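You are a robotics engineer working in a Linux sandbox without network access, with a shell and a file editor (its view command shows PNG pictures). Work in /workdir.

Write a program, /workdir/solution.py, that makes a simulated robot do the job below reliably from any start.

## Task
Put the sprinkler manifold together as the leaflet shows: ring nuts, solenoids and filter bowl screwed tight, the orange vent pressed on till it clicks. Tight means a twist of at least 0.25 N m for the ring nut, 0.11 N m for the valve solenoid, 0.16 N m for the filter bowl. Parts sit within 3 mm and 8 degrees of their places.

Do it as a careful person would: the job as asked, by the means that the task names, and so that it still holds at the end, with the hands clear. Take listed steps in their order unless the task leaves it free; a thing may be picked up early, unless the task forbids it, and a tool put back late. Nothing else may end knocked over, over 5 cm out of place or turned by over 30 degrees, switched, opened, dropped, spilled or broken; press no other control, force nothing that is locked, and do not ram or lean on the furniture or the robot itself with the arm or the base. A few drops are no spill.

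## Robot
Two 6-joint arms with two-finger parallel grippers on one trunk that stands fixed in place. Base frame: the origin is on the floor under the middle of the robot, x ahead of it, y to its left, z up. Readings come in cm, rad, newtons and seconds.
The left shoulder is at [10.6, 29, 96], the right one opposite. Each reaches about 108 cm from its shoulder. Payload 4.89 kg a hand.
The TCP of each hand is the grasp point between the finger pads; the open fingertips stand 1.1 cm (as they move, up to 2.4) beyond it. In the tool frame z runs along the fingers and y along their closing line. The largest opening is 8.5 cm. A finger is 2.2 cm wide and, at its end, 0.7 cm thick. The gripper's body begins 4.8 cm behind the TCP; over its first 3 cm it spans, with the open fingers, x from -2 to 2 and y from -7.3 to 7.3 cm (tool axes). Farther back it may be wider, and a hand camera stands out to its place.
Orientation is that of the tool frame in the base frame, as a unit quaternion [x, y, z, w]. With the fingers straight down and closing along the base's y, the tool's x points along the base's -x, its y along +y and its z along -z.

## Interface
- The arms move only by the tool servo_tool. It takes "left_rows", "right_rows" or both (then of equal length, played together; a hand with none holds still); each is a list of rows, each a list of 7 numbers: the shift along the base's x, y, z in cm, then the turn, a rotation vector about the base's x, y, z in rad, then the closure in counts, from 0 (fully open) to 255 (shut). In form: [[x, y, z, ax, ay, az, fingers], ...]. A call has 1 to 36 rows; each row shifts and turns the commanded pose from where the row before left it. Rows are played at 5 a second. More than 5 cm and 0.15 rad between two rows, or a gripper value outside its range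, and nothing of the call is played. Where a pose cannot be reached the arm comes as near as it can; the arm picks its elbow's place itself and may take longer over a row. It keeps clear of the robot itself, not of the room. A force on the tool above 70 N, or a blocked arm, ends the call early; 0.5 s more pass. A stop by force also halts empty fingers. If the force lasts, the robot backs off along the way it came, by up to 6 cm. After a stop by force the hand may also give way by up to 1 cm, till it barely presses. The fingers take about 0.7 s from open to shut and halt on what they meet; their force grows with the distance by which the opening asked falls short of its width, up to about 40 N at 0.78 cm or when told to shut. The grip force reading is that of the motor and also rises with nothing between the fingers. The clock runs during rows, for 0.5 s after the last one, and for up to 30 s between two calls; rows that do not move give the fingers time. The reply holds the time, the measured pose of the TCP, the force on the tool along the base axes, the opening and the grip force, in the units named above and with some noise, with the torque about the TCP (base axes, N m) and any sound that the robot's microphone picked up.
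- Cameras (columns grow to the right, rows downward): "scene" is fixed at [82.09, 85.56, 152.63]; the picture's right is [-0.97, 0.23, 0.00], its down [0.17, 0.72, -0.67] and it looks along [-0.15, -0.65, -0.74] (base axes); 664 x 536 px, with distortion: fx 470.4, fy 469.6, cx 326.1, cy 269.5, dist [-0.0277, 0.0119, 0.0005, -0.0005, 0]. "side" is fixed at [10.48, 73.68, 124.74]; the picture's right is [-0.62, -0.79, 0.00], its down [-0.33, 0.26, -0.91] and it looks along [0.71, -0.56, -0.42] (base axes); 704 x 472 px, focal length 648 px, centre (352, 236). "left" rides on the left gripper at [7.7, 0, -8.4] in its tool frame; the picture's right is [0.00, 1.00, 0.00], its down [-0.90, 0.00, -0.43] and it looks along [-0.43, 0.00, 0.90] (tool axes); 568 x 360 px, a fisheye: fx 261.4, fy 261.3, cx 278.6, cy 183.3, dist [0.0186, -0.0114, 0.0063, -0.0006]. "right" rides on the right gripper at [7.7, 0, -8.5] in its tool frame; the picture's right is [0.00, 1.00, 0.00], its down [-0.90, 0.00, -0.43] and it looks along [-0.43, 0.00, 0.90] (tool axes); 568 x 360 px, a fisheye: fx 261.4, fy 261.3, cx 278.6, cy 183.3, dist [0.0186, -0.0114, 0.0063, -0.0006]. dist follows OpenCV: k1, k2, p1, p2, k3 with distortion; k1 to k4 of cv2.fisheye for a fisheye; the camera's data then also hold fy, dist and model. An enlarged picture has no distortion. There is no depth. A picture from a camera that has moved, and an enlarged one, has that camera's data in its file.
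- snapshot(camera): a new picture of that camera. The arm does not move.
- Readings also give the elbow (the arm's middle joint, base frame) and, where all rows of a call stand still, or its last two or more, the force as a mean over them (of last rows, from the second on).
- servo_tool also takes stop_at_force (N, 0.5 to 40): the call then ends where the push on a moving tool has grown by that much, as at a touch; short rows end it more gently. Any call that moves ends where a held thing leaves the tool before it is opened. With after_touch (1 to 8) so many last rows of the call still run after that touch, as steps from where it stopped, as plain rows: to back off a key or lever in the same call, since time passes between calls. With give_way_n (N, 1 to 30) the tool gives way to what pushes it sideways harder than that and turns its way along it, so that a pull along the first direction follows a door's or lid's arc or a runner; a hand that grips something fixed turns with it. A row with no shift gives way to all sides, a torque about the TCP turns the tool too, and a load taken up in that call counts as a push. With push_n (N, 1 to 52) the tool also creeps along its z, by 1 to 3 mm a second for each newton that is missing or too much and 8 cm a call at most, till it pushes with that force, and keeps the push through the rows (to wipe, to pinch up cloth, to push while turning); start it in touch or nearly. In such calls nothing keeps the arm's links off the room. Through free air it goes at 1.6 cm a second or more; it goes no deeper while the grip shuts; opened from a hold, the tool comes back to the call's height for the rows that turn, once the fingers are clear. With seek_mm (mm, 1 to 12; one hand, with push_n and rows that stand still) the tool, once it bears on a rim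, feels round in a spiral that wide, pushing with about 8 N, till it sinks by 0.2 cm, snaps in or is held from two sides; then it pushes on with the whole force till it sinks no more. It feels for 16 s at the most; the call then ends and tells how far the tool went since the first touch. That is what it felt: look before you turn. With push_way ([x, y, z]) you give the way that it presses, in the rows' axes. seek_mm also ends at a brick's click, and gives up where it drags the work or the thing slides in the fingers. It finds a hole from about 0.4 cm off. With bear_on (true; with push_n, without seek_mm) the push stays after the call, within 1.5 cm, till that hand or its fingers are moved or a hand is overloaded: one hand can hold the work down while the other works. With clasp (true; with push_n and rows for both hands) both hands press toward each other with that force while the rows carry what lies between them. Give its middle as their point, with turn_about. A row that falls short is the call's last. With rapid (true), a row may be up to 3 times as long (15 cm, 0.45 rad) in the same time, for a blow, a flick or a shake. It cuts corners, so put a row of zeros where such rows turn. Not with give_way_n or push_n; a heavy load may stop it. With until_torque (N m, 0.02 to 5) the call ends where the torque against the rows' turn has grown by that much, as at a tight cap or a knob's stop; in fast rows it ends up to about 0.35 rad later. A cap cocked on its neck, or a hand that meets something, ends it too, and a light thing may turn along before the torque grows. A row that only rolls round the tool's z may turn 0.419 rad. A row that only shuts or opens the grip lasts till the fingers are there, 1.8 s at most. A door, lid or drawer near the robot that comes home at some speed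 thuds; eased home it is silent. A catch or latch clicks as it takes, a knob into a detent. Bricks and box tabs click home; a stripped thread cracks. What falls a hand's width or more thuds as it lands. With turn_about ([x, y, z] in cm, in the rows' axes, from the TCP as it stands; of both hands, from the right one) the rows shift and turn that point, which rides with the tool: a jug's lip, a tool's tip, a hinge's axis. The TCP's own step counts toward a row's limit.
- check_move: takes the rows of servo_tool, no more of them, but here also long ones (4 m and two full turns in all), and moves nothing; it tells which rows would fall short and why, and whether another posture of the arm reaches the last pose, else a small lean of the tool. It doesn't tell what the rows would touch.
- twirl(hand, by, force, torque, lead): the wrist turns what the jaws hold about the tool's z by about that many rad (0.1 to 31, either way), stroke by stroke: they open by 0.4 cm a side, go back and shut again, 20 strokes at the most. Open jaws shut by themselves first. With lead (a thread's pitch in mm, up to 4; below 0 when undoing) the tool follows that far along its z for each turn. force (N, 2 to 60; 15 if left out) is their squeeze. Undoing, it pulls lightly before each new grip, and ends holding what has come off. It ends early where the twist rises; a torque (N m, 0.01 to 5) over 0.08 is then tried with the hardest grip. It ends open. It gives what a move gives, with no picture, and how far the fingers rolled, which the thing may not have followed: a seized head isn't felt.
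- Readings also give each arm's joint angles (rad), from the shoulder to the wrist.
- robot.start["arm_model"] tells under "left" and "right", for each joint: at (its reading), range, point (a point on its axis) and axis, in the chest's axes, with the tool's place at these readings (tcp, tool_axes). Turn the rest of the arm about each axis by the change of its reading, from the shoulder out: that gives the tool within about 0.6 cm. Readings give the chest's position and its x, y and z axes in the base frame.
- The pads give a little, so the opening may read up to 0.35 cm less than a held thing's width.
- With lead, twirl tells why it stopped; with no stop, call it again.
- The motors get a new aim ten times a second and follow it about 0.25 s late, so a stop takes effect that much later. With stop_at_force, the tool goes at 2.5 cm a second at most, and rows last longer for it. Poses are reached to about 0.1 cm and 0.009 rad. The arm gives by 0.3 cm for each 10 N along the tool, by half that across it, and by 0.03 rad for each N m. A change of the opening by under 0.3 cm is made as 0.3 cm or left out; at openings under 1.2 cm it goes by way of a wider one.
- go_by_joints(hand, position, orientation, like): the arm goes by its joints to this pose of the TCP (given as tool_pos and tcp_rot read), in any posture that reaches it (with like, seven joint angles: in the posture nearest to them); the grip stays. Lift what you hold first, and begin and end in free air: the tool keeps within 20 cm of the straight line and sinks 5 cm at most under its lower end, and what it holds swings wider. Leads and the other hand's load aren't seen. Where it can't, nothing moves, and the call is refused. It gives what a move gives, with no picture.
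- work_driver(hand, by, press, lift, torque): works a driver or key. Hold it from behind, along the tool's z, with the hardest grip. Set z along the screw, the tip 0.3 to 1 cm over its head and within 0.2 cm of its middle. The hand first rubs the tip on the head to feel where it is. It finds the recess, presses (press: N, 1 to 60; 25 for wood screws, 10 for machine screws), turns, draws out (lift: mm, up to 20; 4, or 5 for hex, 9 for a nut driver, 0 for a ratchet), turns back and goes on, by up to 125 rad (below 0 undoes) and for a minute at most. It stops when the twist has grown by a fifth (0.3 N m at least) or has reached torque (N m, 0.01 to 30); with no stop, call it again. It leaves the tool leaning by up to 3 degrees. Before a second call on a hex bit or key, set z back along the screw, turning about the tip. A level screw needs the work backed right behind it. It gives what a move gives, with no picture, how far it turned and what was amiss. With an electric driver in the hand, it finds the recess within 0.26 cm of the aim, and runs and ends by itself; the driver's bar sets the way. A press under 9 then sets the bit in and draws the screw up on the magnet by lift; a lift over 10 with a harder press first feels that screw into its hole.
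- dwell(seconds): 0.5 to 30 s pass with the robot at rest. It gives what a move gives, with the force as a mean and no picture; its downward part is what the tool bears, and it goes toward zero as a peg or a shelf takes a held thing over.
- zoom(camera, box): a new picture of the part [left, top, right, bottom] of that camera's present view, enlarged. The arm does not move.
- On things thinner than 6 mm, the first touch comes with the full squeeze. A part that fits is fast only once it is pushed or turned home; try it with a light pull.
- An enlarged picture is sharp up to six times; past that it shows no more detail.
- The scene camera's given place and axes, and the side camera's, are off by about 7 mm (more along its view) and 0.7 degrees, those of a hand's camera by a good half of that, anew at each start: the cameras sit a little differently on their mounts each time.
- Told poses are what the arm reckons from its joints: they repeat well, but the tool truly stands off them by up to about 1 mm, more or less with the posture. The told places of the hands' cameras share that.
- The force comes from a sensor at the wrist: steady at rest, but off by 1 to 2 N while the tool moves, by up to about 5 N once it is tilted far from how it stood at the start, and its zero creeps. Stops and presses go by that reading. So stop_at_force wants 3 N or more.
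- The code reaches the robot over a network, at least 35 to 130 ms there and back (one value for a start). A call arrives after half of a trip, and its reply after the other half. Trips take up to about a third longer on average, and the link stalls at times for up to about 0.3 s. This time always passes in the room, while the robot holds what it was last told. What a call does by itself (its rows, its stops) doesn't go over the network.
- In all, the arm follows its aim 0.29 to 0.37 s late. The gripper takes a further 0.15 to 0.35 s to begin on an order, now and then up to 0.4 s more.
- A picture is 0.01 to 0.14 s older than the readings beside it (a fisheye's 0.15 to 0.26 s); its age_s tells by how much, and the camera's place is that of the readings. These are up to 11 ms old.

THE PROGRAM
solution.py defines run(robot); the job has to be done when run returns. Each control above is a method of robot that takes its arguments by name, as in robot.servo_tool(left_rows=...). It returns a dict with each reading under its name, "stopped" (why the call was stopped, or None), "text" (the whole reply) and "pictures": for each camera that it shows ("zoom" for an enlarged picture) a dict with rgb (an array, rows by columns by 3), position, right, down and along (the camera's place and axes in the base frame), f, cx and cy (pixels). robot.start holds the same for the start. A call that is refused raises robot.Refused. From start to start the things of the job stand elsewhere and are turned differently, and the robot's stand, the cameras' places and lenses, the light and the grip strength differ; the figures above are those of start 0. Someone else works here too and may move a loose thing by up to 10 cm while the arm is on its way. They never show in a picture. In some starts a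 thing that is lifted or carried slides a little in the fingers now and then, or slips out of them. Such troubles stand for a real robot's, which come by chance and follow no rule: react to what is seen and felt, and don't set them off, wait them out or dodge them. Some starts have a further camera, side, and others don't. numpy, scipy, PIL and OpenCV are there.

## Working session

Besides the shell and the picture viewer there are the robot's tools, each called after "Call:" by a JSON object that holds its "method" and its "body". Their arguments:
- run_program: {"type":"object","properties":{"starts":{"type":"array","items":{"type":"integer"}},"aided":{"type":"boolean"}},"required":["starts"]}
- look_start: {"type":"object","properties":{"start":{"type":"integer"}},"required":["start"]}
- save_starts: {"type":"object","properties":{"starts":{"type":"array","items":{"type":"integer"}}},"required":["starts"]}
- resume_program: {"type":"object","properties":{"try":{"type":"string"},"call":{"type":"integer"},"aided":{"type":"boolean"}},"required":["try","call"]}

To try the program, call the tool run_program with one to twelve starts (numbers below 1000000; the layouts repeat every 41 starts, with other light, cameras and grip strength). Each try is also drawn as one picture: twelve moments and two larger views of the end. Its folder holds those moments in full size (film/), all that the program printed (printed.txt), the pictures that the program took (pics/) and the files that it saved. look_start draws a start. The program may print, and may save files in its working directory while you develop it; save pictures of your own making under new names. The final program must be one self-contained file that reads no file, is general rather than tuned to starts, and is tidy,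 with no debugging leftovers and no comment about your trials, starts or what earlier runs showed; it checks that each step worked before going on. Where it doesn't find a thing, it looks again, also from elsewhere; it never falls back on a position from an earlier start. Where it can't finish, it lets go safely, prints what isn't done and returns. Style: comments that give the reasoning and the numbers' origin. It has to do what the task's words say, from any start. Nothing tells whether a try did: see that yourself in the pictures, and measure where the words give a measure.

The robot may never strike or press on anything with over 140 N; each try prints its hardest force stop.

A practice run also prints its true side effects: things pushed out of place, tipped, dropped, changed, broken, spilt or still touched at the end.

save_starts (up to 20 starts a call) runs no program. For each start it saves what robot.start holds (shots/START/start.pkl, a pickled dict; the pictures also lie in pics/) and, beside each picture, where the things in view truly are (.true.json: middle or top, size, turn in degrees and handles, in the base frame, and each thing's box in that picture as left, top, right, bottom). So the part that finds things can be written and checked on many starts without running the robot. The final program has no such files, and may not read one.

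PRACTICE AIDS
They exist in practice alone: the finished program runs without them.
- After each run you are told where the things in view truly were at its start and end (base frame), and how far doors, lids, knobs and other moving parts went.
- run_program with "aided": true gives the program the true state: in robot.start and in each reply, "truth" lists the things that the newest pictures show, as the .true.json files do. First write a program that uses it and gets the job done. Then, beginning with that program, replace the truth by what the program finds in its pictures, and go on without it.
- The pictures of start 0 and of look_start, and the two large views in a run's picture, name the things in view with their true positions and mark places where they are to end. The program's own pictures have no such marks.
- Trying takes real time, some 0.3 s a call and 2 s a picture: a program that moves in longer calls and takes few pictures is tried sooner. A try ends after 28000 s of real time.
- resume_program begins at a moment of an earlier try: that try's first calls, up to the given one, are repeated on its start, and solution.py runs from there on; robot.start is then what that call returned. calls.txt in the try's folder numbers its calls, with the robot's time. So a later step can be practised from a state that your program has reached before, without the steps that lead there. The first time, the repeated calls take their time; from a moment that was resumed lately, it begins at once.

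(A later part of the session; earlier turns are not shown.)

```bash
cd /workdir; cat > show_truth.py <<'EOF'
import json,glob,sys,pickle
for s in range(0,28):
    T={}
    for f in glob.glob(f'shots/{s}/pics/*.true.json'):
        for t in json.load(open(f))['things']:
            T[(t['name'],tuple(t['centre']))]=t
    st=pickle.load(open(f'shots/{s}/start.pkl','rb'))
    print('---',s,list(st['pictures']),st['left_tool_pos'],st['right_tool_pos'],st['chest position'], st['pictures']['scene']['position'])
    for k in sorted(T):
        t=T[k]; print('   ',t['name'].ljust(20),t['centre'],t['size'],'yaw',t['yaw'],'tilt',t['tilt'],t['foot_top_z'])
EOF
python3 show_truth.py | head -180
```

```text
--- 0 ['scene', 'right', 'left', 'side'] [63.63, 48.04, 107.42] [55.39, -8.21, 109.03] [-0.01, 0.0, 95.99] [ 82.09  85.56 152.63]
    air vent             [93.7, -8.3, 76.8] [2.9, 2.9, 3.2] yaw 97.0 tilt 0 [75.2, 78.4]
    bonnet spring        [78.1, 59.8, 74.8] [1.6, 1.6, 2.2] yaw 179.0 tilt 90 [73.8, 75.8]
    bonnet spring        [97.0, 46.5, 75.1] [1.6, 1.6, 2.2] yaw -147.0 tilt 0 [74.0, 76.2]
    filter bowl          [91.0, -16.2, 78.5] [4.3, 4.3, 6.7] yaw -89.0 tilt 0 [75.2, 81.9]
    filter screen        [87.4, 57.4, 78.1] [2.2, 2.2, 5.8] yaw -55.0 tilt 0 [75.2, 81.0]
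    parts board          [82.6, -10.8, 75.0] [22.0, 24.0, 2.0] yaw -89.0 tilt 0 [74.0, 76.0]
    parts board          [83.0, 46.5, 75.0] [22.0, 24.0, 2.1] yaw -90.0 tilt 0 [74.0, 76.1]
    ring nut             [76.0, -10.9, 76.1] [5.8, 5.8, 1.8] yaw 27.0 tilt 0 [75.2, 77.0]
    ring nut             [76.6, -20.7, 76.1] [5.8, 5.8, 1.8] yaw 82.0 tilt 0 [75.2, 77.0]
    sprinkler manifold   [76.1, 17.9, 77.5] [27.0, 15.0, 7.0] yaw -91.0 tilt 0 [74.0, 81.0]
    valve bonnet         [69.9, 53.6, 76.2] [4.7, 4.7, 2.8] yaw 18.0 tilt 32 [73.4, 78.9]
    valve bonnet         [83.6, 51.7, 76.6] [4.7, 4.7, 2.8] yaw 16.0 tilt 0 [75.2, 78.0]
    valve diaphragm      [79.9, 38.9, 76.2] [3.7, 3.7, 2.0] yaw 171.0 tilt 0 [75.2, 77.2]
    valve diaphragm      [94.7, 41.5, 76.2] [3.7, 3.7, 2.0] yaw -52.0 tilt 0 [75.2, 77.2]
    valve solenoid       [85.2, -0.5, 76.5] [2.6, 2.6, 4.8] yaw 85.0 tilt 90 [75.2, 77.7]
    valve solenoid       [87.2, -11.5, 76.5] [2.6, 2.6, 4.8] yaw 1.0 tilt 90 [75.2, 77.7]
--- 1 ['scene', 'right', 'left', 'side'] [59.44, 36.33, 106.81] [55.54, -7.46, 102.46] [-0.01, 0.0, 96.0] [ 46.25  84.6  147.56]
    air vent             [94.6, -6.8, 76.8] [2.9, 2.9, 3.2] yaw -146.0 tilt 0 [75.2, 78.4]
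    bonnet spring        [70.6, 59.0, 75.1] [1.6, 1.6, 2.2] yaw -35.0 tilt 0 [74.0, 76.2]
    bonnet spring        [89.7, 36.3, 76.3] [1.6, 1.6, 2.2] yaw 93.0 tilt 0 [75.2, 77.4]
    filter bowl          [91.7, -15.5, 77.2] [4.3, 4.3, 6.7] yaw 154.0 tilt 94 [74.9, 79.6]
    filter screen        [89.9, 48.9, 78.1] [2.2, 2.2, 5.8] yaw -8.0 tilt 0 [75.2, 81.0]
    parts board          [82.6, -9.2, 75.0] [22.0, 24.0, 2.0] yaw -97.0 tilt 0 [74.0, 76.0]
    parts board          [83.3, 46.1, 75.0] [22.0, 24.0, 2.1] yaw -89.0 tilt 0 [74.0, 76.1]
    ring nut             [71.9, -11.9, 76.1] [5.8, 5.8, 1.8] yaw -26.0 tilt 0 [75.2, 77.0]
    ring nut             [77.5, -1.5, 76.1] [5.8, 5.8, 1.8] yaw 65.0 tilt 0 [75.2, 77.0]
    sprinkler manifold   [81.2, 21.6, 77.5] [27.0, 15.0, 7.0] yaw -165.0 tilt 0 [74.0, 81.0]
    valve bonnet         [76.7, 42.2, 76.6] [4.7, 4.7, 2.8] yaw -15.0 tilt 0 [75.2, 78.0]
    valve bonnet         [86.6, 56.6, 76.6] [4.7, 4.7, 2.8] yaw -14.0 tilt 0 [75.2, 78.0]
    valve diaphragm      [84.1, 40.3, 76.2] [3.7, 3.7, 2.0] yaw 72.0 tilt 0 [75.2, 77.2]
    valve diaphragm      [96.6, 41.8, 75.7] [3.7, 3.7, 2.0] yaw 56.0 tilt 26 [73.6, 77.7]
    valve solenoid       [80.6, -18.1, 76.5] [2.6, 2.6, 4.8] yaw -147.0 tilt 90 [75.2, 77.7]
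    valve solenoid       [83.9, -9.8, 76.5] [2.6, 2.6, 4.8] yaw 58.0 tilt 90 [75.2, 77.7]
--- 2 ['scene', 'right', 'left', 'side'] [55.03, 38.0, 105.62] [55.73, -5.96, 105.61] [0.01, -0.01, 95.98] [ 54.94  87.67 150.9 ]
    air vent             [92.7, -7.0, 76.8] [2.9, 2.9, 3.2] yaw 44.0 tilt 0 [75.2, 78.4]
    bonnet spring        [81.2, 49.9, 76.3] [1.6, 1.6, 2.2] yaw 162.0 tilt 0 [75.2, 77.4]
    bonnet spring        [94.9, 41.0, 76.3] [1.6, 1.6, 2.2] yaw 179.0 tilt 0 [75.2, 77.4]
    filter bowl          [95.4, -14.7, 77.2] [4.3, 4.3, 6.7] yaw 96.0 tilt 94 [74.9, 79.6]
    filter screen        [82.8, 56.7, 78.1] [2.2, 2.2, 5.8] yaw -180.0 tilt 0 [75.2, 81.0]
    parts board          [83.0, 46.5, 75.0] [22.0, 24.0, 2.1] yaw -90.0 tilt 0 [74.0, 76.1]
    parts board          [84.0, -10.0, 75.0] [22.0, 24.0, 2.0] yaw -84.0 tilt 0 [74.0, 76.0]
    ring nut             [74.7, 1.3, 75.8] [5.8, 5.8, 1.8] yaw -28.0 tilt 18 [73.6, 77.9]
    ring nut             [74.9, -21.8, 75.8] [5.8, 5.8, 1.8] yaw 81.0 tilt 19 [73.8, 77.8]
    sprinkler manifold   [78.3, 19.0, 77.5] [27.0, 15.0, 7.0] yaw -18.0 tilt 0 [74.0, 81.0]
    valve bonnet         [72.8, 51.9, 76.6] [4.7, 4.7, 2.8] yaw -135.0 tilt 0 [75.2, 78.0]
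    valve bonnet         [94.8, 59.1, 76.0] [4.7, 4.7, 2.8] yaw 170.0 tilt 23 [73.7, 78.4]
    valve diaphragm      [76.8, 39.3, 76.2] [3.7, 3.7, 2.0] yaw -90.0 tilt 0 [75.2, 77.2]
    valve diaphragm      [90.0, 35.9, 76.2] [3.7, 3.7, 2.0] yaw 101.0 tilt 0 [75.2, 77.2]
    valve solenoid       [76.6, -6.2, 76.5] [2.6, 2.6, 4.8] yaw -64.0 tilt 90 [75.2, 77.7]
    valve solenoid       [86.4, 5.2, 75.3] [2.6, 2.6, 4.8] yaw -118.0 tilt 90 [73.9, 76.7]
--- 3 ['scene', 'right', 'left', 'side'] [53.33, 45.0, 107.38] [55.46, -8.03, 110.01] [-0.01, -0.01, 96.0] [ 47.08  96.09 138.78]
    air vent             [91.9, -2.9, 76.8] [2.9, 2.9, 3.2] yaw -131.0 tilt 0 [75.2, 78.4]
    bonnet spring        [71.6, 45.3, 76.3] [1.6, 1.6, 2.2] yaw -77.0 tilt 0 [75.2, 77.4]
    bonnet spring        [91.5, 38.8, 76.3] [1.6, 1.6, 2.2] yaw -13.0 tilt 0 [75.2, 77.4]
    filter bowl          [94.5, -16.8, 77.1] [4.3, 4.3, 6.7] yaw -94.0 tilt 97 [74.4, 79.8]
    filter screen        [75.4, 42.9, 78.1] [2.2, 2.2, 5.8] yaw -147.0 tilt 0 [75.2, 81.0]
    parts board          [83.0, -10.5, 75.0] [22.0, 24.0, 2.0] yaw -90.0 tilt 0 [74.0, 76.0]
    parts board          [83.2, 46.6, 75.0] [22.0, 24.0, 2.1] yaw -91.0 tilt 0 [74.0, 76.1]
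    ring nut             [71.1, -16.0, 76.1] [5.8, 5.8, 1.8] yaw -128.0 tilt 0 [75.2, 77.0]
    ring nut             [81.4, -12.4, 76.1] [5.8, 5.8, 1.8] yaw -99.0 tilt 0 [75.2, 77.0]
    sprinkler manifold   [86.0, 19.7, 77.5] [27.0, 15.0, 7.0] yaw -86.0 tilt 0 [74.0, 81.0]
    valve bonnet         [77.0, 59.7, 75.7] [4.7, 4.7, 2.8] yaw -173.0 tilt 8 [73.9, 77.4]
    valve bonnet         [91.5, 60.6, 75.4] [4.7, 4.7, 2.8] yaw -151.0 tilt 0 [74.0, 76.8]
    valve diaphragm      [86.3, 39.6, 76.2] [3.7, 3.7, 2.0] yaw 155.0 tilt 0 [75.2, 77.2]
    valve diaphragm      [94.1, 45.1, 76.2] [3.7, 3.7, 2.0] yaw -43.0 tilt 0 [75.2, 77.2]
    valve solenoid       [68.9, 12.7, 75.3] [2.6, 2.6, 4.8] yaw -66.0 tilt 90 [73.6, 77.0]
    valve solenoid       [89.1, -27.4, 75.3] [2.6, 2.6, 4.8] yaw -36.0 tilt 90 [73.8, 76.8]
--- 4 ['scene', 'right', 'left', 'side'] [57.92, 41.03, 106.75] [54.45, -13.35, 102.95] [-0.02, -0.01, 96.01] [ 64.33  79.38 160.37]
    air vent             [100.0, -12.1, 75.6] [2.9, 2.9, 3.2] yaw -175.0 tilt 0 [74.0, 77.2]
    bonnet spring        [74.2, 43.3, 76.3] [1.6, 1.6, 2.2] yaw 77.0 tilt 0 [75.2, 77.4]
    bonnet spring        [100.2, 36.5, 75.1] [1.6, 1.6, 2.2] yaw 155.0 tilt 0 [74.0, 76.2]
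    filter bowl          [96.0, -19.9, 76.6] [4.3, 4.3, 6.7] yaw 35.0 tilt 108 [72.7, 80.6]
    filter screen        [78.5, 37.8, 78.1] [2.2, 2.2, 5.8] yaw -122.0 tilt 0 [75.2, 81.0]
    parts board          [82.7, -15.6, 75.0] [22.0, 24.0, 2.0] yaw -94.0 tilt 0 [74.0, 76.0]
    parts board          [83.0, 41.5, 75.0] [22.0, 24.0, 2.1] yaw -90.0 tilt 0 [74.0, 76.1]
    ring nut             [70.9, -25.6, 75.7] [5.8, 5.8, 1.8] yaw 126.0 tilt 17 [73.8, 77.5]
    ring nut             [77.8, -8.9, 76.1] [5.8, 5.8, 1.8] yaw -82.0 tilt 0 [75.2, 77.0]
    sprinkler manifold   [77.8, 14.0, 77.5] [27.0, 15.0, 7.0] yaw -76.0 tilt 0 [74.0, 81.0]
    valve bonnet         [74.4, 54.9, 75.4] [4.7, 4.7, 2.8] yaw -126.0 tilt 0 [74.0, 76.8]
    valve bonnet         [84.2, 54.3, 76.0] [4.7, 4.7, 2.8] yaw -103.0 tilt 22 [73.7, 78.3]
    valve diaphragm      [85.3, 34.2, 76.2] [3.7, 3.7, 2.0] yaw -173.0 tilt 0 [75.2, 77.2]
    valve diaphragm      [98.0, 41.4, 75.0] [3.7, 3.7, 2.0] yaw 101.0 tilt 0 [74.0, 76.0]
    valve solenoid       [78.6, -15.4, 76.5] [2.6, 2.6, 4.8] yaw 24.0 tilt 90 [75.2, 77.7]
    valve solenoid       [84.7, -4.8, 76.5] [2.6, 2.6, 4.8] yaw 69.0 tilt 90 [75.2, 77.7]
--- 5 ['scene', 'right', 'left', 'side'] [58.37, 35.05, 103.52] [59.8, -13.66, 110.0] [-0.0, -0.01, 96.0] [109.43  84.16 152.96]
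    air vent             [93.5, -10.3, 76.8] [2.9, 2.9, 3.2] yaw -108.0 tilt 0 [75.2, 78.4]
    bonnet spring        [78.7, 44.0, 76.3] [1.6, 1.6, 2.2] yaw 109.0 tilt 0 [75.2, 77.4]
    bonnet spring        [97.2, 43.6, 75.1] [1.6, 1.6, 2.2] yaw 152.0 tilt 0 [74.0, 76.2]
    filter bowl          [100.4, -17.7, 76.6] [4.3, 4.3, 6.7] yaw 25.0 tilt 108 [73.6, 79.7]
    filter screen        [81.3, 61.2, 76.9] [2.2, 2.2, 5.8] yaw -131.0 tilt 0 [74.0, 79.8]
    parts board          [82.2, 46.5, 75.0] [22.0, 24.0, 2.1] yaw -88.0 tilt 0 [74.0, 76.1]
    parts board          [85.7, -11.7, 75.0] [22.0, 24.0, 2.0] yaw -87.0 tilt 0 [74.0, 76.0]
    ring nut             [80.0, -2.1, 76.1] [5.8, 5.8, 1.8] yaw -173.0 tilt 0 [75.2, 77.0]
    ring nut             [80.1, -20.6, 76.1] [5.8, 5.8, 1.8] yaw 28.0 tilt 0 [75.2, 77.0]
    sprinkler manifold   [81.5, 18.1, 77.5] [27.0, 15.0, 7.0] yaw -88.0 tilt 0 [74.0, 81.0]
    valve bonnet         [88.0, 59.4, 76.0] [4.7, 4.7, 2.8] yaw -109.0 tilt 24 [73.5, 78.5]
    valve bonnet         [88.1, 51.1, 76.6] [4.7, 4.7, 2.8] yaw 137.0 tilt 0 [75.2, 78.0]
    valve diaphragm      [71.6, 37.8, 76.2] [3.7, 3.7, 2.0] yaw 89.0 tilt 0 [75.2, 77.2]
    valve diaphragm      [91.3, 42.4, 76.2] [3.7, 3.7, 2.0] yaw -176.0 tilt 0 [75.2, 77.2]
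    valve solenoid       [69.6, -17.1, 75.3] [2.6, 2.6, 4.8] yaw -177.0 tilt 90 [73.5, 77.1]
    valve solenoid       [86.0, -3.2, 76.5] [2.6, 2.6, 4.8] yaw 35.0 tilt 90 [75.2, 77.7]
--- 6 ['scene', 'right', 'left', 'side'] [53.28, 47.56, 100.12] [59.5, -14.69, 108.15] [-0.0, 0.01, 96.0] [127.94  79.78 151.16]
    air vent             [88.6, -5.5, 76.8] [2.9, 2.9, 3.2] yaw -177.0 tilt 0 [75.2, 78.4]
    bonnet spring        [81.7, 51.6, 76.3] [1.6, 1.6, 2.2] yaw -101.0 tilt 0 [75.2, 77.4]
    bonnet spring        [100.8, 42.2, 75.1] [1.6, 1.6, 2.2] yaw 139.0 tilt 0 [74.0, 76.2]
    filter bowl          [100.6, -16.8, 76.0] [4.3, 4.3, 6.7] yaw -122.0 tilt 94 [73.7, 78.4]
    filter screen        [78.9, 47.2, 78.1] [2.2, 2.2, 5.8] yaw 33.0 tilt 0 [75.2, 81.0]
    parts board          [82.7, -11.4, 75.0] [22.0, 24.0, 2.0] yaw -91.0 tilt 0 [74.0, 76.0]
    parts board          [83.0, 46.5, 75.0] [22.0, 24.0, 2.1] yaw -90.0 tilt 0 [74.0, 76.1]
    ring nut             [69.8, -2.7, 75.8] [5.8, 5.8, 1.8] yaw 47.0 tilt 19 [73.6, 77.9]
    ring nut             [71.2, -16.6, 76.1] [5.8, 5.8, 1.8] yaw -56.0 tilt 0 [75.2, 77.0]
    sprinkler manifold   [81.4, 18.4, 77.5] [27.0, 15.0, 7.0] yaw -88.0 tilt 0 [74.0, 81.0]
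    valve bonnet         [82.3, 61.5, 75.4] [4.7, 4.7, 2.8] yaw -87.0 tilt 0 [74.0, 76.8]
    valve bonnet         [89.8, 58.7, 76.1] [4.7, 4.7, 2.8] yaw -75.0 tilt 30 [73.5, 78.8]
    valve diaphragm      [80.3, 40.8, 76.2] [3.7, 3.7, 2.0] yaw -115.0 tilt 0 [75.2, 77.2]
    valve diaphragm      [95.3, 33.8, 75.6] [3.7, 3.7, 2.0] yaw -156.0 tilt 22 [73.8, 77.4]
    valve solenoid       [82.2, -3.3, 76.5] [2.6, 2.6, 4.8] yaw 173.0 tilt 90 [75.2, 77.7]
    valve solenoid       [85.3, -10.1, 76.5] [2.6, 2.6, 4.8] yaw -157.0 tilt 90 [75.2, 77.7]
--- 7 ['scene', 'right', 'left', 'side'] [59.17, 50.64, 99.68] [56.02, -2.77, 104.01] [0.01, 0.02, 96.0] [144.31   0.7  152.68]
    air vent             [99.3, -3.2, 75.6] [2.9, 2.9, 3.2] yaw 63.0 tilt 0 [74.0, 77.2]
    bonnet spring        [79.9, 49.0, 76.3] [1.6, 1.6, 2.2] yaw -10.0 tilt 0 [75.2, 77.4]
    bonnet spring        [97.3, 49.7, 75.1] [1.6, 1.6, 2.2] yaw -110.0 tilt 0 [74.0, 76.2]
    filter bowl          [96.5, -11.7, 77.0] [4.3, 4.3, 6.7] yaw -69.0 tilt 89 [74.3, 79.7]
    filter screen        [89.9, 65.5, 76.9] [2.2, 2.2, 5.8] yaw -61.0 tilt 0 [74.0, 79.8]
    parts board          [83.0, 51.5, 75.0] [22.0, 24.0, 2.1] yaw -90.0 tilt 0 [74.0, 76.1]
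    parts board          [85.1, -6.0, 75.0] [22.0, 24.0, 2.0] yaw -94.0 tilt 0 [74.0, 76.0]
    ring nut             [74.5, -10.3, 76.1] [5.8, 5.8, 1.8] yaw -14.0 tilt 0 [75.2, 77.0]
    ring nut             [87.7, -7.0, 76.1] [5.8, 5.8, 1.8] yaw -159.0 tilt 0 [75.2, 77.0]
    sprinkler manifold   [84.2, 22.0, 77.5] [27.0, 15.0, 7.0] yaw -83.0 tilt 0 [74.0, 81.0]
    valve bonnet         [72.9, 66.3, 75.4] [4.7, 4.7, 2.8] yaw -159.0 tilt 0 [74.0, 76.8]
    valve bonnet         [81.9, 54.1, 76.6] [4.7, 4.7, 2.8] yaw -163.0 tilt 0 [75.2, 78.0]
    valve diaphragm      [74.4, 39.8, 75.9] [3.7, 3.7, 2.0] yaw 77.0 tilt 39 [73.8, 78.0]
    valve diaphragm      [95.7, 41.8, 75.9] [3.7, 3.7, 2.0] yaw -48.0 tilt 39 [73.5, 78.3]
    valve solenoid       [80.6, -18.8, 75.3] [2.6, 2.6, 4.8] yaw -89.0 tilt 90 [73.5, 77.1]
    valve solenoid       [85.1, -16.9, 76.5] [2.6, 2.6, 4.8] yaw -100.0 tilt 90 [75.2, 77.8]
--- 8 ['scene', 'right', 'left', 'side'] [49.38, 36.68, 104.28] [61.68, -8.39, 100.28] [0.01, 0.02, 96.0] [ 47.15 100.9  138.41]
    air vent             [95.6, -2.6, 75.5] [2.9, 2.9, 3.2] yaw 69.0 tilt 87 [73.6, 77.3]
    bonnet spring        [75.3, 52.2, 76.3] [1.6, 1.6, 2.2] yaw -162.0 tilt 0 [75.2, 77.4]
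    bonnet spring        [89.3, 38.6, 76.3] [1.6, 1.6, 2.2] yaw 47.0 tilt 0 [75.2, 77.4]
    filter bowl          [100.6, -14.3, 76.0] [4.3, 4.3, 6.7] yaw 163.0 tilt 94 [73.7, 78.4]
    filter screen        [77.7, 63.9, 75.1] [2.2, 2.2, 5.8] yaw 52.0 tilt 90 [73.6, 76.6]
    parts board          [82.3, -9.4, 75.0] [22.0, 24.0, 2.0] yaw -86.0 tilt 0 [74.0, 76.0]
    ring nut             [71.8, -12.6, 76.1] [5.8, 5.8, 1.8] yaw 91.0 tilt 0 [75.2, 77.0]
    ring nut             [86.6, 1.0, 76.1] [5.8, 5.8, 1.8] yaw -73.0 tilt 0 [75.2, 77.0]
    sprinkler manifold   [79.8, 17.5, 77.5] [27.0, 15.0, 7.0] yaw 166.0 tilt 0 [74.0, 81.0]
    valve bonnet         [82.7, 53.5, 76.6] [4.7, 4.7, 2.8] yaw 135.0 tilt 0 [75.2, 78.0]
    valve bonnet         [94.7, 60.4, 75.4] [4.7, 4.7, 2.8] yaw 19.0 tilt 0 [74.0, 76.8]
    valve diaphragm      [74.4, 37.0, 76.2] [3.7, 3.7, 2.0] yaw 167.0 tilt 0 [75.2, 77.2]
    valve diaphragm      [94.0, 34.7, 75.8] [3.7, 3.7, 2.0] yaw -9.0 tilt 34 [73.8, 77.9]
    valve solenoid       [85.7, -6.5, 76.5] [2.6, 2.6, 4.8] yaw 78.0 tilt 90 [75.2, 77.7]
    valve solenoid       [87.2, -18.7, 76.5] [2.6, 2.6, 4.8] yaw -114.0 tilt 90 [75.2, 77.7]
--- 9 ['scene', 'right', 'left', 'side'] [57.54, 38.51, 103.75] [54.57, -12.67, 108.28] [0.02, -0.0, 96.0] [ 42.49  61.85 168.48]
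    air vent             [93.7, -8.1, 76.8] [2.9, 2.9, 3.2] yaw -150.0 tilt 0 [75.2, 78.4]
    bonnet spring        [93.2, 45.5, 76.3] [1.6, 1.6, 2.2] yaw -26.0 tilt 0 [75.2, 77.4]
    bonnet spring        [96.1, 58.3, 74.8] [1.6, 1.6, 2.2] yaw 129.0 tilt 90 [73.8, 75.8]
    filter bowl          [92.1, -15.7, 78.5] [4.3, 4.3, 6.7] yaw -86.0 tilt 0 [75.2, 81.9]
    filter screen        [75.8, 54.2, 78.1] [2.2, 2.2, 5.8] yaw 166.0 tilt 0 [75.2, 81.0]
    parts board          [83.0, 46.5, 75.0] [22.0, 24.0, 2.1] yaw -90.0 tilt 0 [74.0, 76.1]
    parts board          [83.6, -10.7, 75.0] [22.0, 24.0, 2.0] yaw -86.0 tilt 0 [74.0, 76.0]
    ring nut             [70.0, -4.9, 75.8] [5.8, 5.8, 1.8] yaw -156.0 tilt 19 [73.7, 77.8]
    ring nut             [75.4, -19.5, 76.1] [5.8, 5.8, 1.8] yaw 102.0 tilt 0 [75.2, 77.0]
    sprinkler manifold   [80.6, 17.6, 77.5] [27.0, 15.0, 7.0] yaw -169.0 tilt 0 [74.0, 81.0]
    valve bonnet         [71.1, 45.4, 76.6] [4.7, 4.7, 2.8] yaw 57.0 tilt 0 [75.2, 78.0]
    valve bonnet         [88.3, 59.7, 75.6] [4.7, 4.7, 2.8] yaw -121.0 tilt 8 [73.8, 77.5]
    valve diaphragm      [79.6, 41.2, 76.2] [3.7, 3.7, 2.0] yaw -114.0 tilt 0 [75.2, 77.2]
    valve diaphragm      [94.6, 36.5, 76.2] [3.7, 3.7, 2.0] yaw 15.0 tilt 0 [75.2, 77.2]
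    valve solenoid       [81.9, -25.2, 75.3] [2.6, 2.6, 4.8] yaw -117.0 tilt 90 [73.5, 77.1]
    valve solenoid       [87.0, -6.1, 76.5] [2.6, 2.6, 4.8] yaw 6.0 tilt 92 [75.2, 77.9]
--- 10 ['scene', 'right', 'left', 'side'] [50.89, 45.43, 108.74] [55.86, -5.21, 104.36] [-0.02, -0.01, 96.0] [ 43.1   64.75 166.36]
    air vent             [91.2, -0.9, 76.8] [2.9, 2.9, 3.2] yaw 107.0 tilt 0 [75.2, 78.4]
    bonnet spring        [80.7, 43.2, 76.3] [1.6, 1.6, 2.2] yaw 88.0 tilt 0 [75.2, 77.4]
    bonnet spring        [98.8, 44.6, 75.1] [1.6, 1.6, 2.2] yaw -166.0 tilt 0 [74.0, 76.2]
    filter bowl          [94.9, -18.0, 77.0] [4.3, 4.3, 6.7] yaw 96.0 tilt 89 [74.3, 79.7]
    filter screen        [85.3, 55.3, 78.1] [2.2, 2.2, 5.8] yaw -49.0 tilt 0 [75.2, 81.0]
    parts board          [83.4, -10.9, 75.0] [22.0, 24.0, 2.0] yaw -88.0 tilt 0 [74.0, 76.0]
    ring nut             [75.8, -5.5, 76.1] [5.8, 5.8, 1.8] yaw -88.0 tilt 0 [75.2, 77.0]
    ring nut             [78.5, -15.5, 76.1] [5.8, 5.8, 1.8] yaw -88.0 tilt 0 [75.2, 77.0]
    sprinkler manifold   [80.6, 19.8, 77.5] [27.0, 15.0, 7.0] yaw -30.0 tilt 0 [74.0, 81.0]
    valve bonnet         [77.4, 58.6, 76.2] [4.7, 4.7, 2.8] yaw 73.0 tilt 31 [73.5, 78.8]Traceback (most recent call last):
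  File "/workdir/show_truth.py", line 10, in <module>
    t=T[k]; print('   ',t['name'].ljust(20),t['centre'],t['size'],'yaw',t['yaw'],'tilt',t['tilt'],t['foot_top_z'])
                                                        ~^^^^^^^^
KeyError: 'size'
```

```bash
cd /workdir; cat > show_truth.py <<'EOF'
import json,glob,sys,pickle
for s in range(int(sys.argv[1]),int(sys.argv[2])):
    T={}
    for f in glob.glob(f'shots/{s}/pics/*.true.json'):
        for t in json.load(open(f))['things']:
            if 'size' not in t: print('  ODD',t); continue
            T[(t['name'],tuple(t['centre']))]=t
    st=pickle.load(open(f'shots/{s}/start.pkl','rb'))
    print('---',s,list(st['pictures']),st['left_tool_pos'],st['right_tool_pos'], st['pictures']['scene']['position'])
    o=[]
    for k in sorted(T):
        t=T[k]; o.append(f"{t['name'].split()[-1][:5]} {t['centre'][0]:.0f},{t['centre'][1]:.0f},{t['centre'][2]}" + (f" y{t['yaw']:.0f}" if t['tilt'] or 'manif' in t['name'] else '') + (f" T{t['tilt']}" if t['tilt'] else ''))
    print('   ',' | '.join(o))
EOF
python3 show_truth.py 10 28
```

```text
--- 10 ['scene', 'right', 'left', 'side'] [50.89, 45.43, 108.74] [55.86, -5.21, 104.36] [ 43.1   64.75 166.36]
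    vent 91,-1,76.8 | sprin 81,43,76.3 | sprin 99,45,75.1 | bowl 95,-18,77.0 y96 T89 | scree 85,55,78.1 | board 83,-11,75.0 | nut 76,-6,76.1 | nut 78,-16,76.1 | manif 81,20,77.5 y-30 | bonne 77,59,76.2 y73 T31 | bonne 92,59,76.1 y82 T27 | diaph 70,46,75.8 y85 T30 | diaph 94,40,76.2 | solen 75,3,75.3 y122 T90 | solen 84,-13,76.6 y88 T94
  ODD {'name': 'blue painting t-shirt', 'centre': [82.3, 77.8, 78.4], 'corners': [[67.5, 84.3, 74.7], [72.2, 69.3, 74.2], [89.8, 71.5, 80.1], [89.4, 86.8, 74.3]], 'top_z': 88.4, 'own_corners': [[81.5, 87.2, 74.3], [84.2, 76.8, 74.2], [69.4, 85.9, 75.2], [88.2, 84.7, 74.1]], 'lies_open': 0.12, 'neck': [79.1, 66.8, 74.4], 'box': [187, 149, 291, 218]}
  ODD {'name': 'blue painting t-shirt', 'centre': [82.3, 77.8, 78.4], 'corners': [[67.5, 84.3, 74.7], [72.2, 69.3, 74.2], [89.8, 71.5, 80.1], [89.4, 86.8, 74.3]], 'top_z': 88.4, 'own_corners': [[81.5, 87.2, 74.3], [84.2, 76.8, 74.2], [69.4, 85.9, 75.2], [88.2, 84.7, 74.1]], 'lies_open': 0.12, 'neck': [79.1, 66.8, 74.4], 'box': [101, 472, 274, 547]}
  ODD {'name': 'blue painting t-shirt', 'centre': [82.3, 77.8, 78.4], 'corners': [[67.5, 84.3, 74.7], [72.2, 69.3, 74.2], [89.8, 71.5, 80.1], [89.4, 86.8, 74.3]], 'top_z': 88.4, 'own_corners': [[81.5, 87.2, 74.3], [84.2, 76.8, 74.2], [69.4, 85.9, 75.2], [88.2, 84.7, 74.1]], 'lies_open': 0.12, 'neck': [79.1, 66.8, 74.4], 'box': [523, 185, 580, 279]}
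  ODD {'name': 'blue painting t-shirt', 'centre': [82.3, 77.8, 78.4], 'corners': [[67.5, 84.3, 74.7], [72.2, 69.3, 74.2], [89.8, 71.5, 80.1], [89.4, 86.8, 74.3]], 'top_z': 88.4, 'own_corners': [[81.5, 87.2, 74.3], [84.2, 76.8, 74.2], [69.4, 85.9, 75.2], [88.2, 84.7, 74.1]], 'lies_open': 0.12, 'neck': [79.1, 66.8, 74.4], 'box': [359, 189, 472, 321]}
--- 11 ['scene', 'right', 'left', 'side'] [57.31, 51.15, 101.48] [55.57, -7.28, 107.32] [ 58.65  82.66 155.31]
    vent 98,-8,75.6 | sprin 84,46,76.3 | sprin 94,38,76.3 | bowl 92,-17,78.5 | scree 83,61,75.1 y4 T90 | board 83,46,75.0 | nut 72,-17,75.9 y145 T23 | nut 73,-1,75.8 y-138 T20 | manif 82,19,77.5 y162 | bonne 92,60,75.4 | bonne 95,53,76.6 | diaph 72,35,75.8 y66 T32 | diaph 97,45,75.0 | solen 85,-13,76.5 y177 T90 | solen 88,-7,76.5 y34 T90
--- 12 ['scene', 'right', 'left', 'side'] [52.29, 31.6, 108.41] [55.76, -5.75, 102.76] [ 50.25  70.6  168.44]
    vent 91,3,75.4 y157 T85 | sprin 78,52,76.3 | sprin 98,44,75.1 | bowl 99,-14,76.0 y135 T94 | scree 90,59,76.9 | board 83,-10,75.0 | nut 70,-4,75.8 y-167 T19 | nut 76,-15,76.1 | manif 82,15,77.5 y-11 | bonne 79,60,75.6 y48 T8 | bonne 95,53,76.6 | diaph 73,36,76.2 | diaph 97,36,75.0 | solen 82,6,75.3 y65 T90 | solen 86,-8,76.5 y43 T90
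--- 13 ['scene', 'right', 'left', 'side'] [54.02, 33.0, 103.32] [54.18, -14.23, 109.66] [ 67.33  96.29 147.19]
    vent 99,-9,75.6 | sprin 87,53,76.3 | sprin 98,42,75.1 | bowl 101,-16,76.0 y-20 T94 | scree 78,43,78.1 | board 80,-10,75.0 | board 83,45,75.0 | nut 72,-6,76.1 | nut 75,-20,76.1 | manif 82,14,77.5 y-169 | bonne 76,49,76.6 | bonne 82,61,75.4 | diaph 71,38,76.2 | diaph 96,35,75.6 y176 T23 | solen 80,-11,76.5 y-97 T90 | solen 85,-16,76.5 y49 T90
--- 14 ['scene', 'right', 'left', 'side'] [53.49, 36.63, 101.07] [63.66, -8.14, 100.77] [ 62.66 -37.55 162.45]
    vent 93,-11,76.8 | sprin 73,42,76.3 | sprin 89,46,76.3 | bowl 91,-18,78.5 | scree 84,60,75.1 y-175 T90 | board 83,46,75.0 | board 84,-12,75.0 | nut 70,-21,75.7 y13 T16 | nut 76,-5,76.1 | manif 82,18,77.5 y-62 | bonne 72,50,76.6 | bonne 78,61,75.4 | diaph 88,39,76.2 | diaph 99,46,75.0 | solen 85,-12,76.5 y87 T90 | solen 87,-2,76.5 y-177 T90
--- 15 ['scene', 'right', 'left', 'side'] [53.64, 26.29, 107.41] [54.11, -14.61, 104.31] [ 69.48  81.12 156.54]
    vent 96,-8,76.8 | sprin 84,38,76.3 | sprin 90,38,76.3 | bowl 93,-22,78.5 | scree 76,54,76.9 | board 85,-17,75.0 | nut 72,-27,75.6 y128 T16 | nut 73,-13,76.1 | manif 83,12,77.5 y-91 | bonne 86,50,76.6 | bonne 93,54,76.0 y160 T22 | diaph 84,33,76.2 | diaph 91,30,75.9 y-2 T40 | solen 84,-18,76.5 y-64 T90 | solen 86,-26,76.5 y-30 T90
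--- 16 ['scene', 'right', 'left', 'side'] [61.23, 44.25, 99.26] [61.67, -16.27, 110.1] [ 59.27  72.54 166.38]
    vent 93,0,76.8 | sprin 69,53,74.8 y-88 T90 | sprin 98,46,75.1 | bowl 100,-17,76.0 y-132 T94 | scree 73,44,78.1 | board 83,-10,75.0 | board 83,46,75.0 | nut 70,-16,75.8 y-159 T19 | nut 77,-1,76.1 | manif 83,19,77.5 y-25 | bonne 78,50,76.6 | bonne 90,59,76.0 y134 T22 | diaph 71,38,76.2 | diaph 92,37,76.2 | solen 84,-11,76.5 y-150 T90 | solen 87,-24,75.3 y-82 T90
--- 17 ['scene', 'right', 'left', 'side'] [51.81, 43.28, 105.42] [56.0, -2.22, 107.91] [ 57.88 -63.21 183.02]
    vent 94,-5,76.8 | sprin 74,50,76.3 | sprin 93,50,76.3 | bowl 92,-11,78.5 | scree 84,59,78.1 | board 83,-6,75.0 | nut 73,-1,76.1 | nut 74,-9,76.1 | manif 77,21,77.5 y177 | bonne 79,66,75.4 | bonne 92,58,76.6 | diaph 81,43,76.2 | diaph 95,44,76.2 | solen 72,-18,75.3 y-105 T90 | solen 82,-6,76.5 y82 T90
--- 18 ['scene', 'right', 'left', 'side'] [58.94, 34.04, 103.02] [55.78, -60.53, 99.44] [ 19.22 -81.66 196.53]
    vent 90,-11,76.8 | sprin 93,60,75.1 | sprin 94,46,76.3 | bowl 98,-14,76.7 y-26 T109 | scree 85,46,78.1 | board 83,46,75.0 | nut 78,-22,75.9 y-87 T20 | nut 81,2,75.8 y-110 T19 | manif 79,16,77.5 y2 | bonne 73,49,76.6 | bonne 82,59,76.2 y138 T32 | diaph 74,36,76.2 | diaph 97,41,75.6 y-110 T21 | solen 81,-26,75.3 y49 T90 | solen 82,-14,76.5 y175 T90
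--- 19 ['scene', 'right', 'left', 'side'] [56.71, 51.05, 104.86] [55.52, -7.57, 107.05] [ 56.8  -47.52 151.03]
    vent 100,-6,75.4 y-92 T85 | sprin 95,60,75.1 | sprin 98,41,75.1 | bowl 97,2,76.0 y-42 T94 | scree 91,54,78.1 | board 83,46,75.0 | board 84,-12,75.0 | nut 76,-4,76.1 | nut 81,-15,76.1 | manif 82,18,77.5 y-95 | bonne 73,59,76.0 y-9 T21 | bonne 88,61,75.4 | diaph 71,37,76.2 | diaph 92,39,76.2 | solen 84,-21,76.5 y-13 T90 | solen 88,-15,76.5 y22 T90
--- 20 ['scene', 'right', 'left', 'side'] [54.07, 39.07, 110.22] [62.16, -15.99, 108.43] [ 52.99  95.04 136.87]
    vent 99,-14,75.6 | sprin 72,42,76.3 | sprin 97,38,74.8 y-91 T90 | bowl 91,-16,78.5 | scree 90,59,76.9 | board 83,-10,75.0 | nut 73,0,75.8 y164 T19 | nut 80,-8,76.1 | manif 82,15,77.5 y9 | bonne 80,53,76.6 | bonne 87,48,76.7 y-97 T4 | diaph 74,35,75.9 y-85 T39 | diaph 91,42,76.2 | solen 72,-10,76.5 y60 T90 | solen 87,0,76.5 y101 T90
--- 21 ['scene', 'right', 'left', 'side'] [58.79, 41.1, 108.85] [55.31, -9.3, 105.17] [ 51.67  96.27 143.59]
    vent 89,-2,76.8 | sprin 83,63,75.1 | sprin 98,45,75.1 | bowl 94,-12,77.0 y69 T89 | scree 84,56,78.1 | board 83,52,75.0 | board 84,-4,75.0 | nut 71,-13,75.7 y-104 T18 | nut 73,2,76.1 | manif 82,28,77.5 y175 | bonne 71,52,76.6 | bonne 92,60,76.6 | diaph 82,46,76.2 | diaph 89,40,75.9 y-16 T43 | solen 78,-6,76.5 y153 T90 | solen 81,2,76.5 y-158 T90
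--- 22 ['scene', 'right', 'left', 'side'] [53.89, 38.11, 104.51] [47.27, -3.89, 109.89] [ 55.11  73.67 164.95]
    vent 96,-14,75.6 | sprin 82,43,76.3 | sprin 94,37,76.3 | bowl 95,4,76.0 y163 T94 | scree 88,59,76.9 | board 84,46,75.0 | nut 70,-0,75.7 y17 T16 | nut 75,-11,76.1 | manif 78,23,77.5 y2 | bonne 72,44,76.6 | bonne 90,48,76.7 y135 T4 | diaph 70,50,75.7 y163 T27 | diaph 98,44,75.0 | solen 80,2,76.0 y86 T120 | solen 91,-25,75.3 y-99 T90
--- 23 ['scene', 'right', 'left', 'side'] [60.26, 35.94, 100.8] [55.77, -6.2, 103.31] [ 56.12  78.49 168.2 ]
    vent 97,-3,75.6 | sprin 80,44,76.3 | sprin 90,42,76.3 | bowl 91,-16,78.5 | scree 72,61,76.9 | board 83,-10,75.0 | board 83,46,75.0 | nut 75,-3,76.1 | nut 77,-19,76.1 | manif 83,17,77.5 y28 | bonne 83,55,76.6 | bonne 92,60,75.4 | diaph 70,39,75.8 y55 T32 | diaph 98,46,75.0 | solen 88,-3,76.5 y121 T90 | solen 104,-31,75.3 y-49 T90
--- 24 ['scene', 'right', 'left', 'side'] [47.32, 38.49, 100.33] [55.83, -5.51, 106.15] [ 43.78  62.97 170.04]
    vent 101,-11,75.6 | sprin 72,48,76.3 | sprin 97,35,75.1 | bowl 93,-14,77.2 y133 T94 | scree 90,60,76.9 | board 83,-10,75.0 | board 83,46,75.0 | nut 72,-16,76.1 | nut 73,-3,76.1 | manif 83,22,77.5 y-7 | bonne 83,59,76.1 y-62 T24 | bonne 94,54,76.6 | diaph 86,35,75.9 y165 T43 | diaph 99,44,75.0 | solen 84,-19,76.5 y-47 T90 | solen 92,-24,75.3 y-59 T90
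--- 25 ['scene', 'right', 'left', 'side'] [53.06, 42.35, 102.91] [55.41, -8.56, 99.89] [ 47.52  85.14 147.53]
    vent 90,0,76.8 | sprin 79,61,75.1 | sprin 91,45,76.3 | bowl 91,-15,78.5 | scree 71,48,78.1 | board 82,46,75.0 | board 83,-10,75.0 | nut 76,-21,76.0 y-73 T24 | nut 84,-4,76.1 | manif 83,18,77.5 y13 | bonne 73,54,76.6 | bonne 94,57,76.1 y-113 T27 | diaph 81,40,76.2 | diaph 94,38,76.2 | solen 73,-14,76.5 y-146 T90 | solen 87,-10,76.5 y170 T90
--- 26 ['scene', 'right', 'left', 'side'] [51.59, 44.43, 100.29] [56.03, 1.1, 108.69] [ 85.08 -50.91 139.71]
    vent 97,12,75.4 y34 T85 | sprin 81,55,76.3 | sprin 97,54,75.1 | bowl 98,-8,76.6 y40 T81 | scree 76,71,76.9 | board 83,-0,75.0 | board 83,56,75.0 | nut 72,-12,75.6 y-128 T15 | nut 73,6,76.1 | manif 78,27,77.5 y0 | bonne 71,60,76.6 | bonne 84,70,75.4 | diaph 74,49,76.2 | diaph 93,45,75.9 y-126 T36 | solen 86,8,76.5 y-3 T90 | solen 89,-7,76.5 y-2 T90
--- 27 ['scene', 'right', 'left', 'side'] [65.28, 42.75, 100.6] [55.89, -4.53, 104.02] [ 53.69 -57.9  137.18]
    vent 101,-12,75.6 | sprin 80,62,75.1 | sprin 98,45,75.1 | bowl 94,-15,77.2 y-97 T94 | scree 82,54,78.1 | board 83,-12,75.0 | board 83,46,75.0 | nut 71,-6,76.1 | nut 74,-21,76.1 | manif 81,19,77.5 y27 | bonne 75,60,75.4 | bonne 86,60,75.7 y17 T8 | diaph 81,41,76.2 | diaph 92,38,76.2 | solen 87,-18,76.5 y50 T90 | solen 88,-8,76.5 y-23 T90
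```

```bash
cd /workdir; mkdir -p tmp; cat > mont.py <<'EOF'
import sys,cv2,numpy as np
def mont(ims,cols,out,w=None):
    ims=[cv2.imread(i) if isinstance(i,str) else i for i in ims]
    if w: ims=[cv2.resize(i,(w,int(i.shape[0]*w/i.shape[1])),interpolation=cv2.INTER_AREA if w<i.shape[1] else cv2.INTER_CUBIC) for i in ims]
    H=max(i.shape[0] for i in ims);W=max(i.shape[1] for i in ims)
    rows=(len(ims)+cols-1)//cols
    M=np.zeros((rows*H,cols*W,3),np.uint8)
    for k,i in enumerate(ims):
        M[k//cols*H:k//cols*H+i.shape[0],k%cols*W:k%cols*W+i.shape[1]]=i
    cv2.imwrite(out,M)
if __name__=='__main__':
    mont(sys.argv[4:],int(sys.argv[1]),sys.argv[3],int(sys.argv[2]) or None)
EOF
python3 mont.py 3 520 tmp/m.png shots/{1,2,7,8,18,23}/pics/000_side.png;  python3 mont.py 3 520 tmp/m2.png shots/{1,2,7,8,18,23}/pics/000_scene.png; python3 mont.py 3 0 tmp/m3.png shots/{1,2,7,8,18,23}/pics/000_left.png
```

```text
(no output)
```

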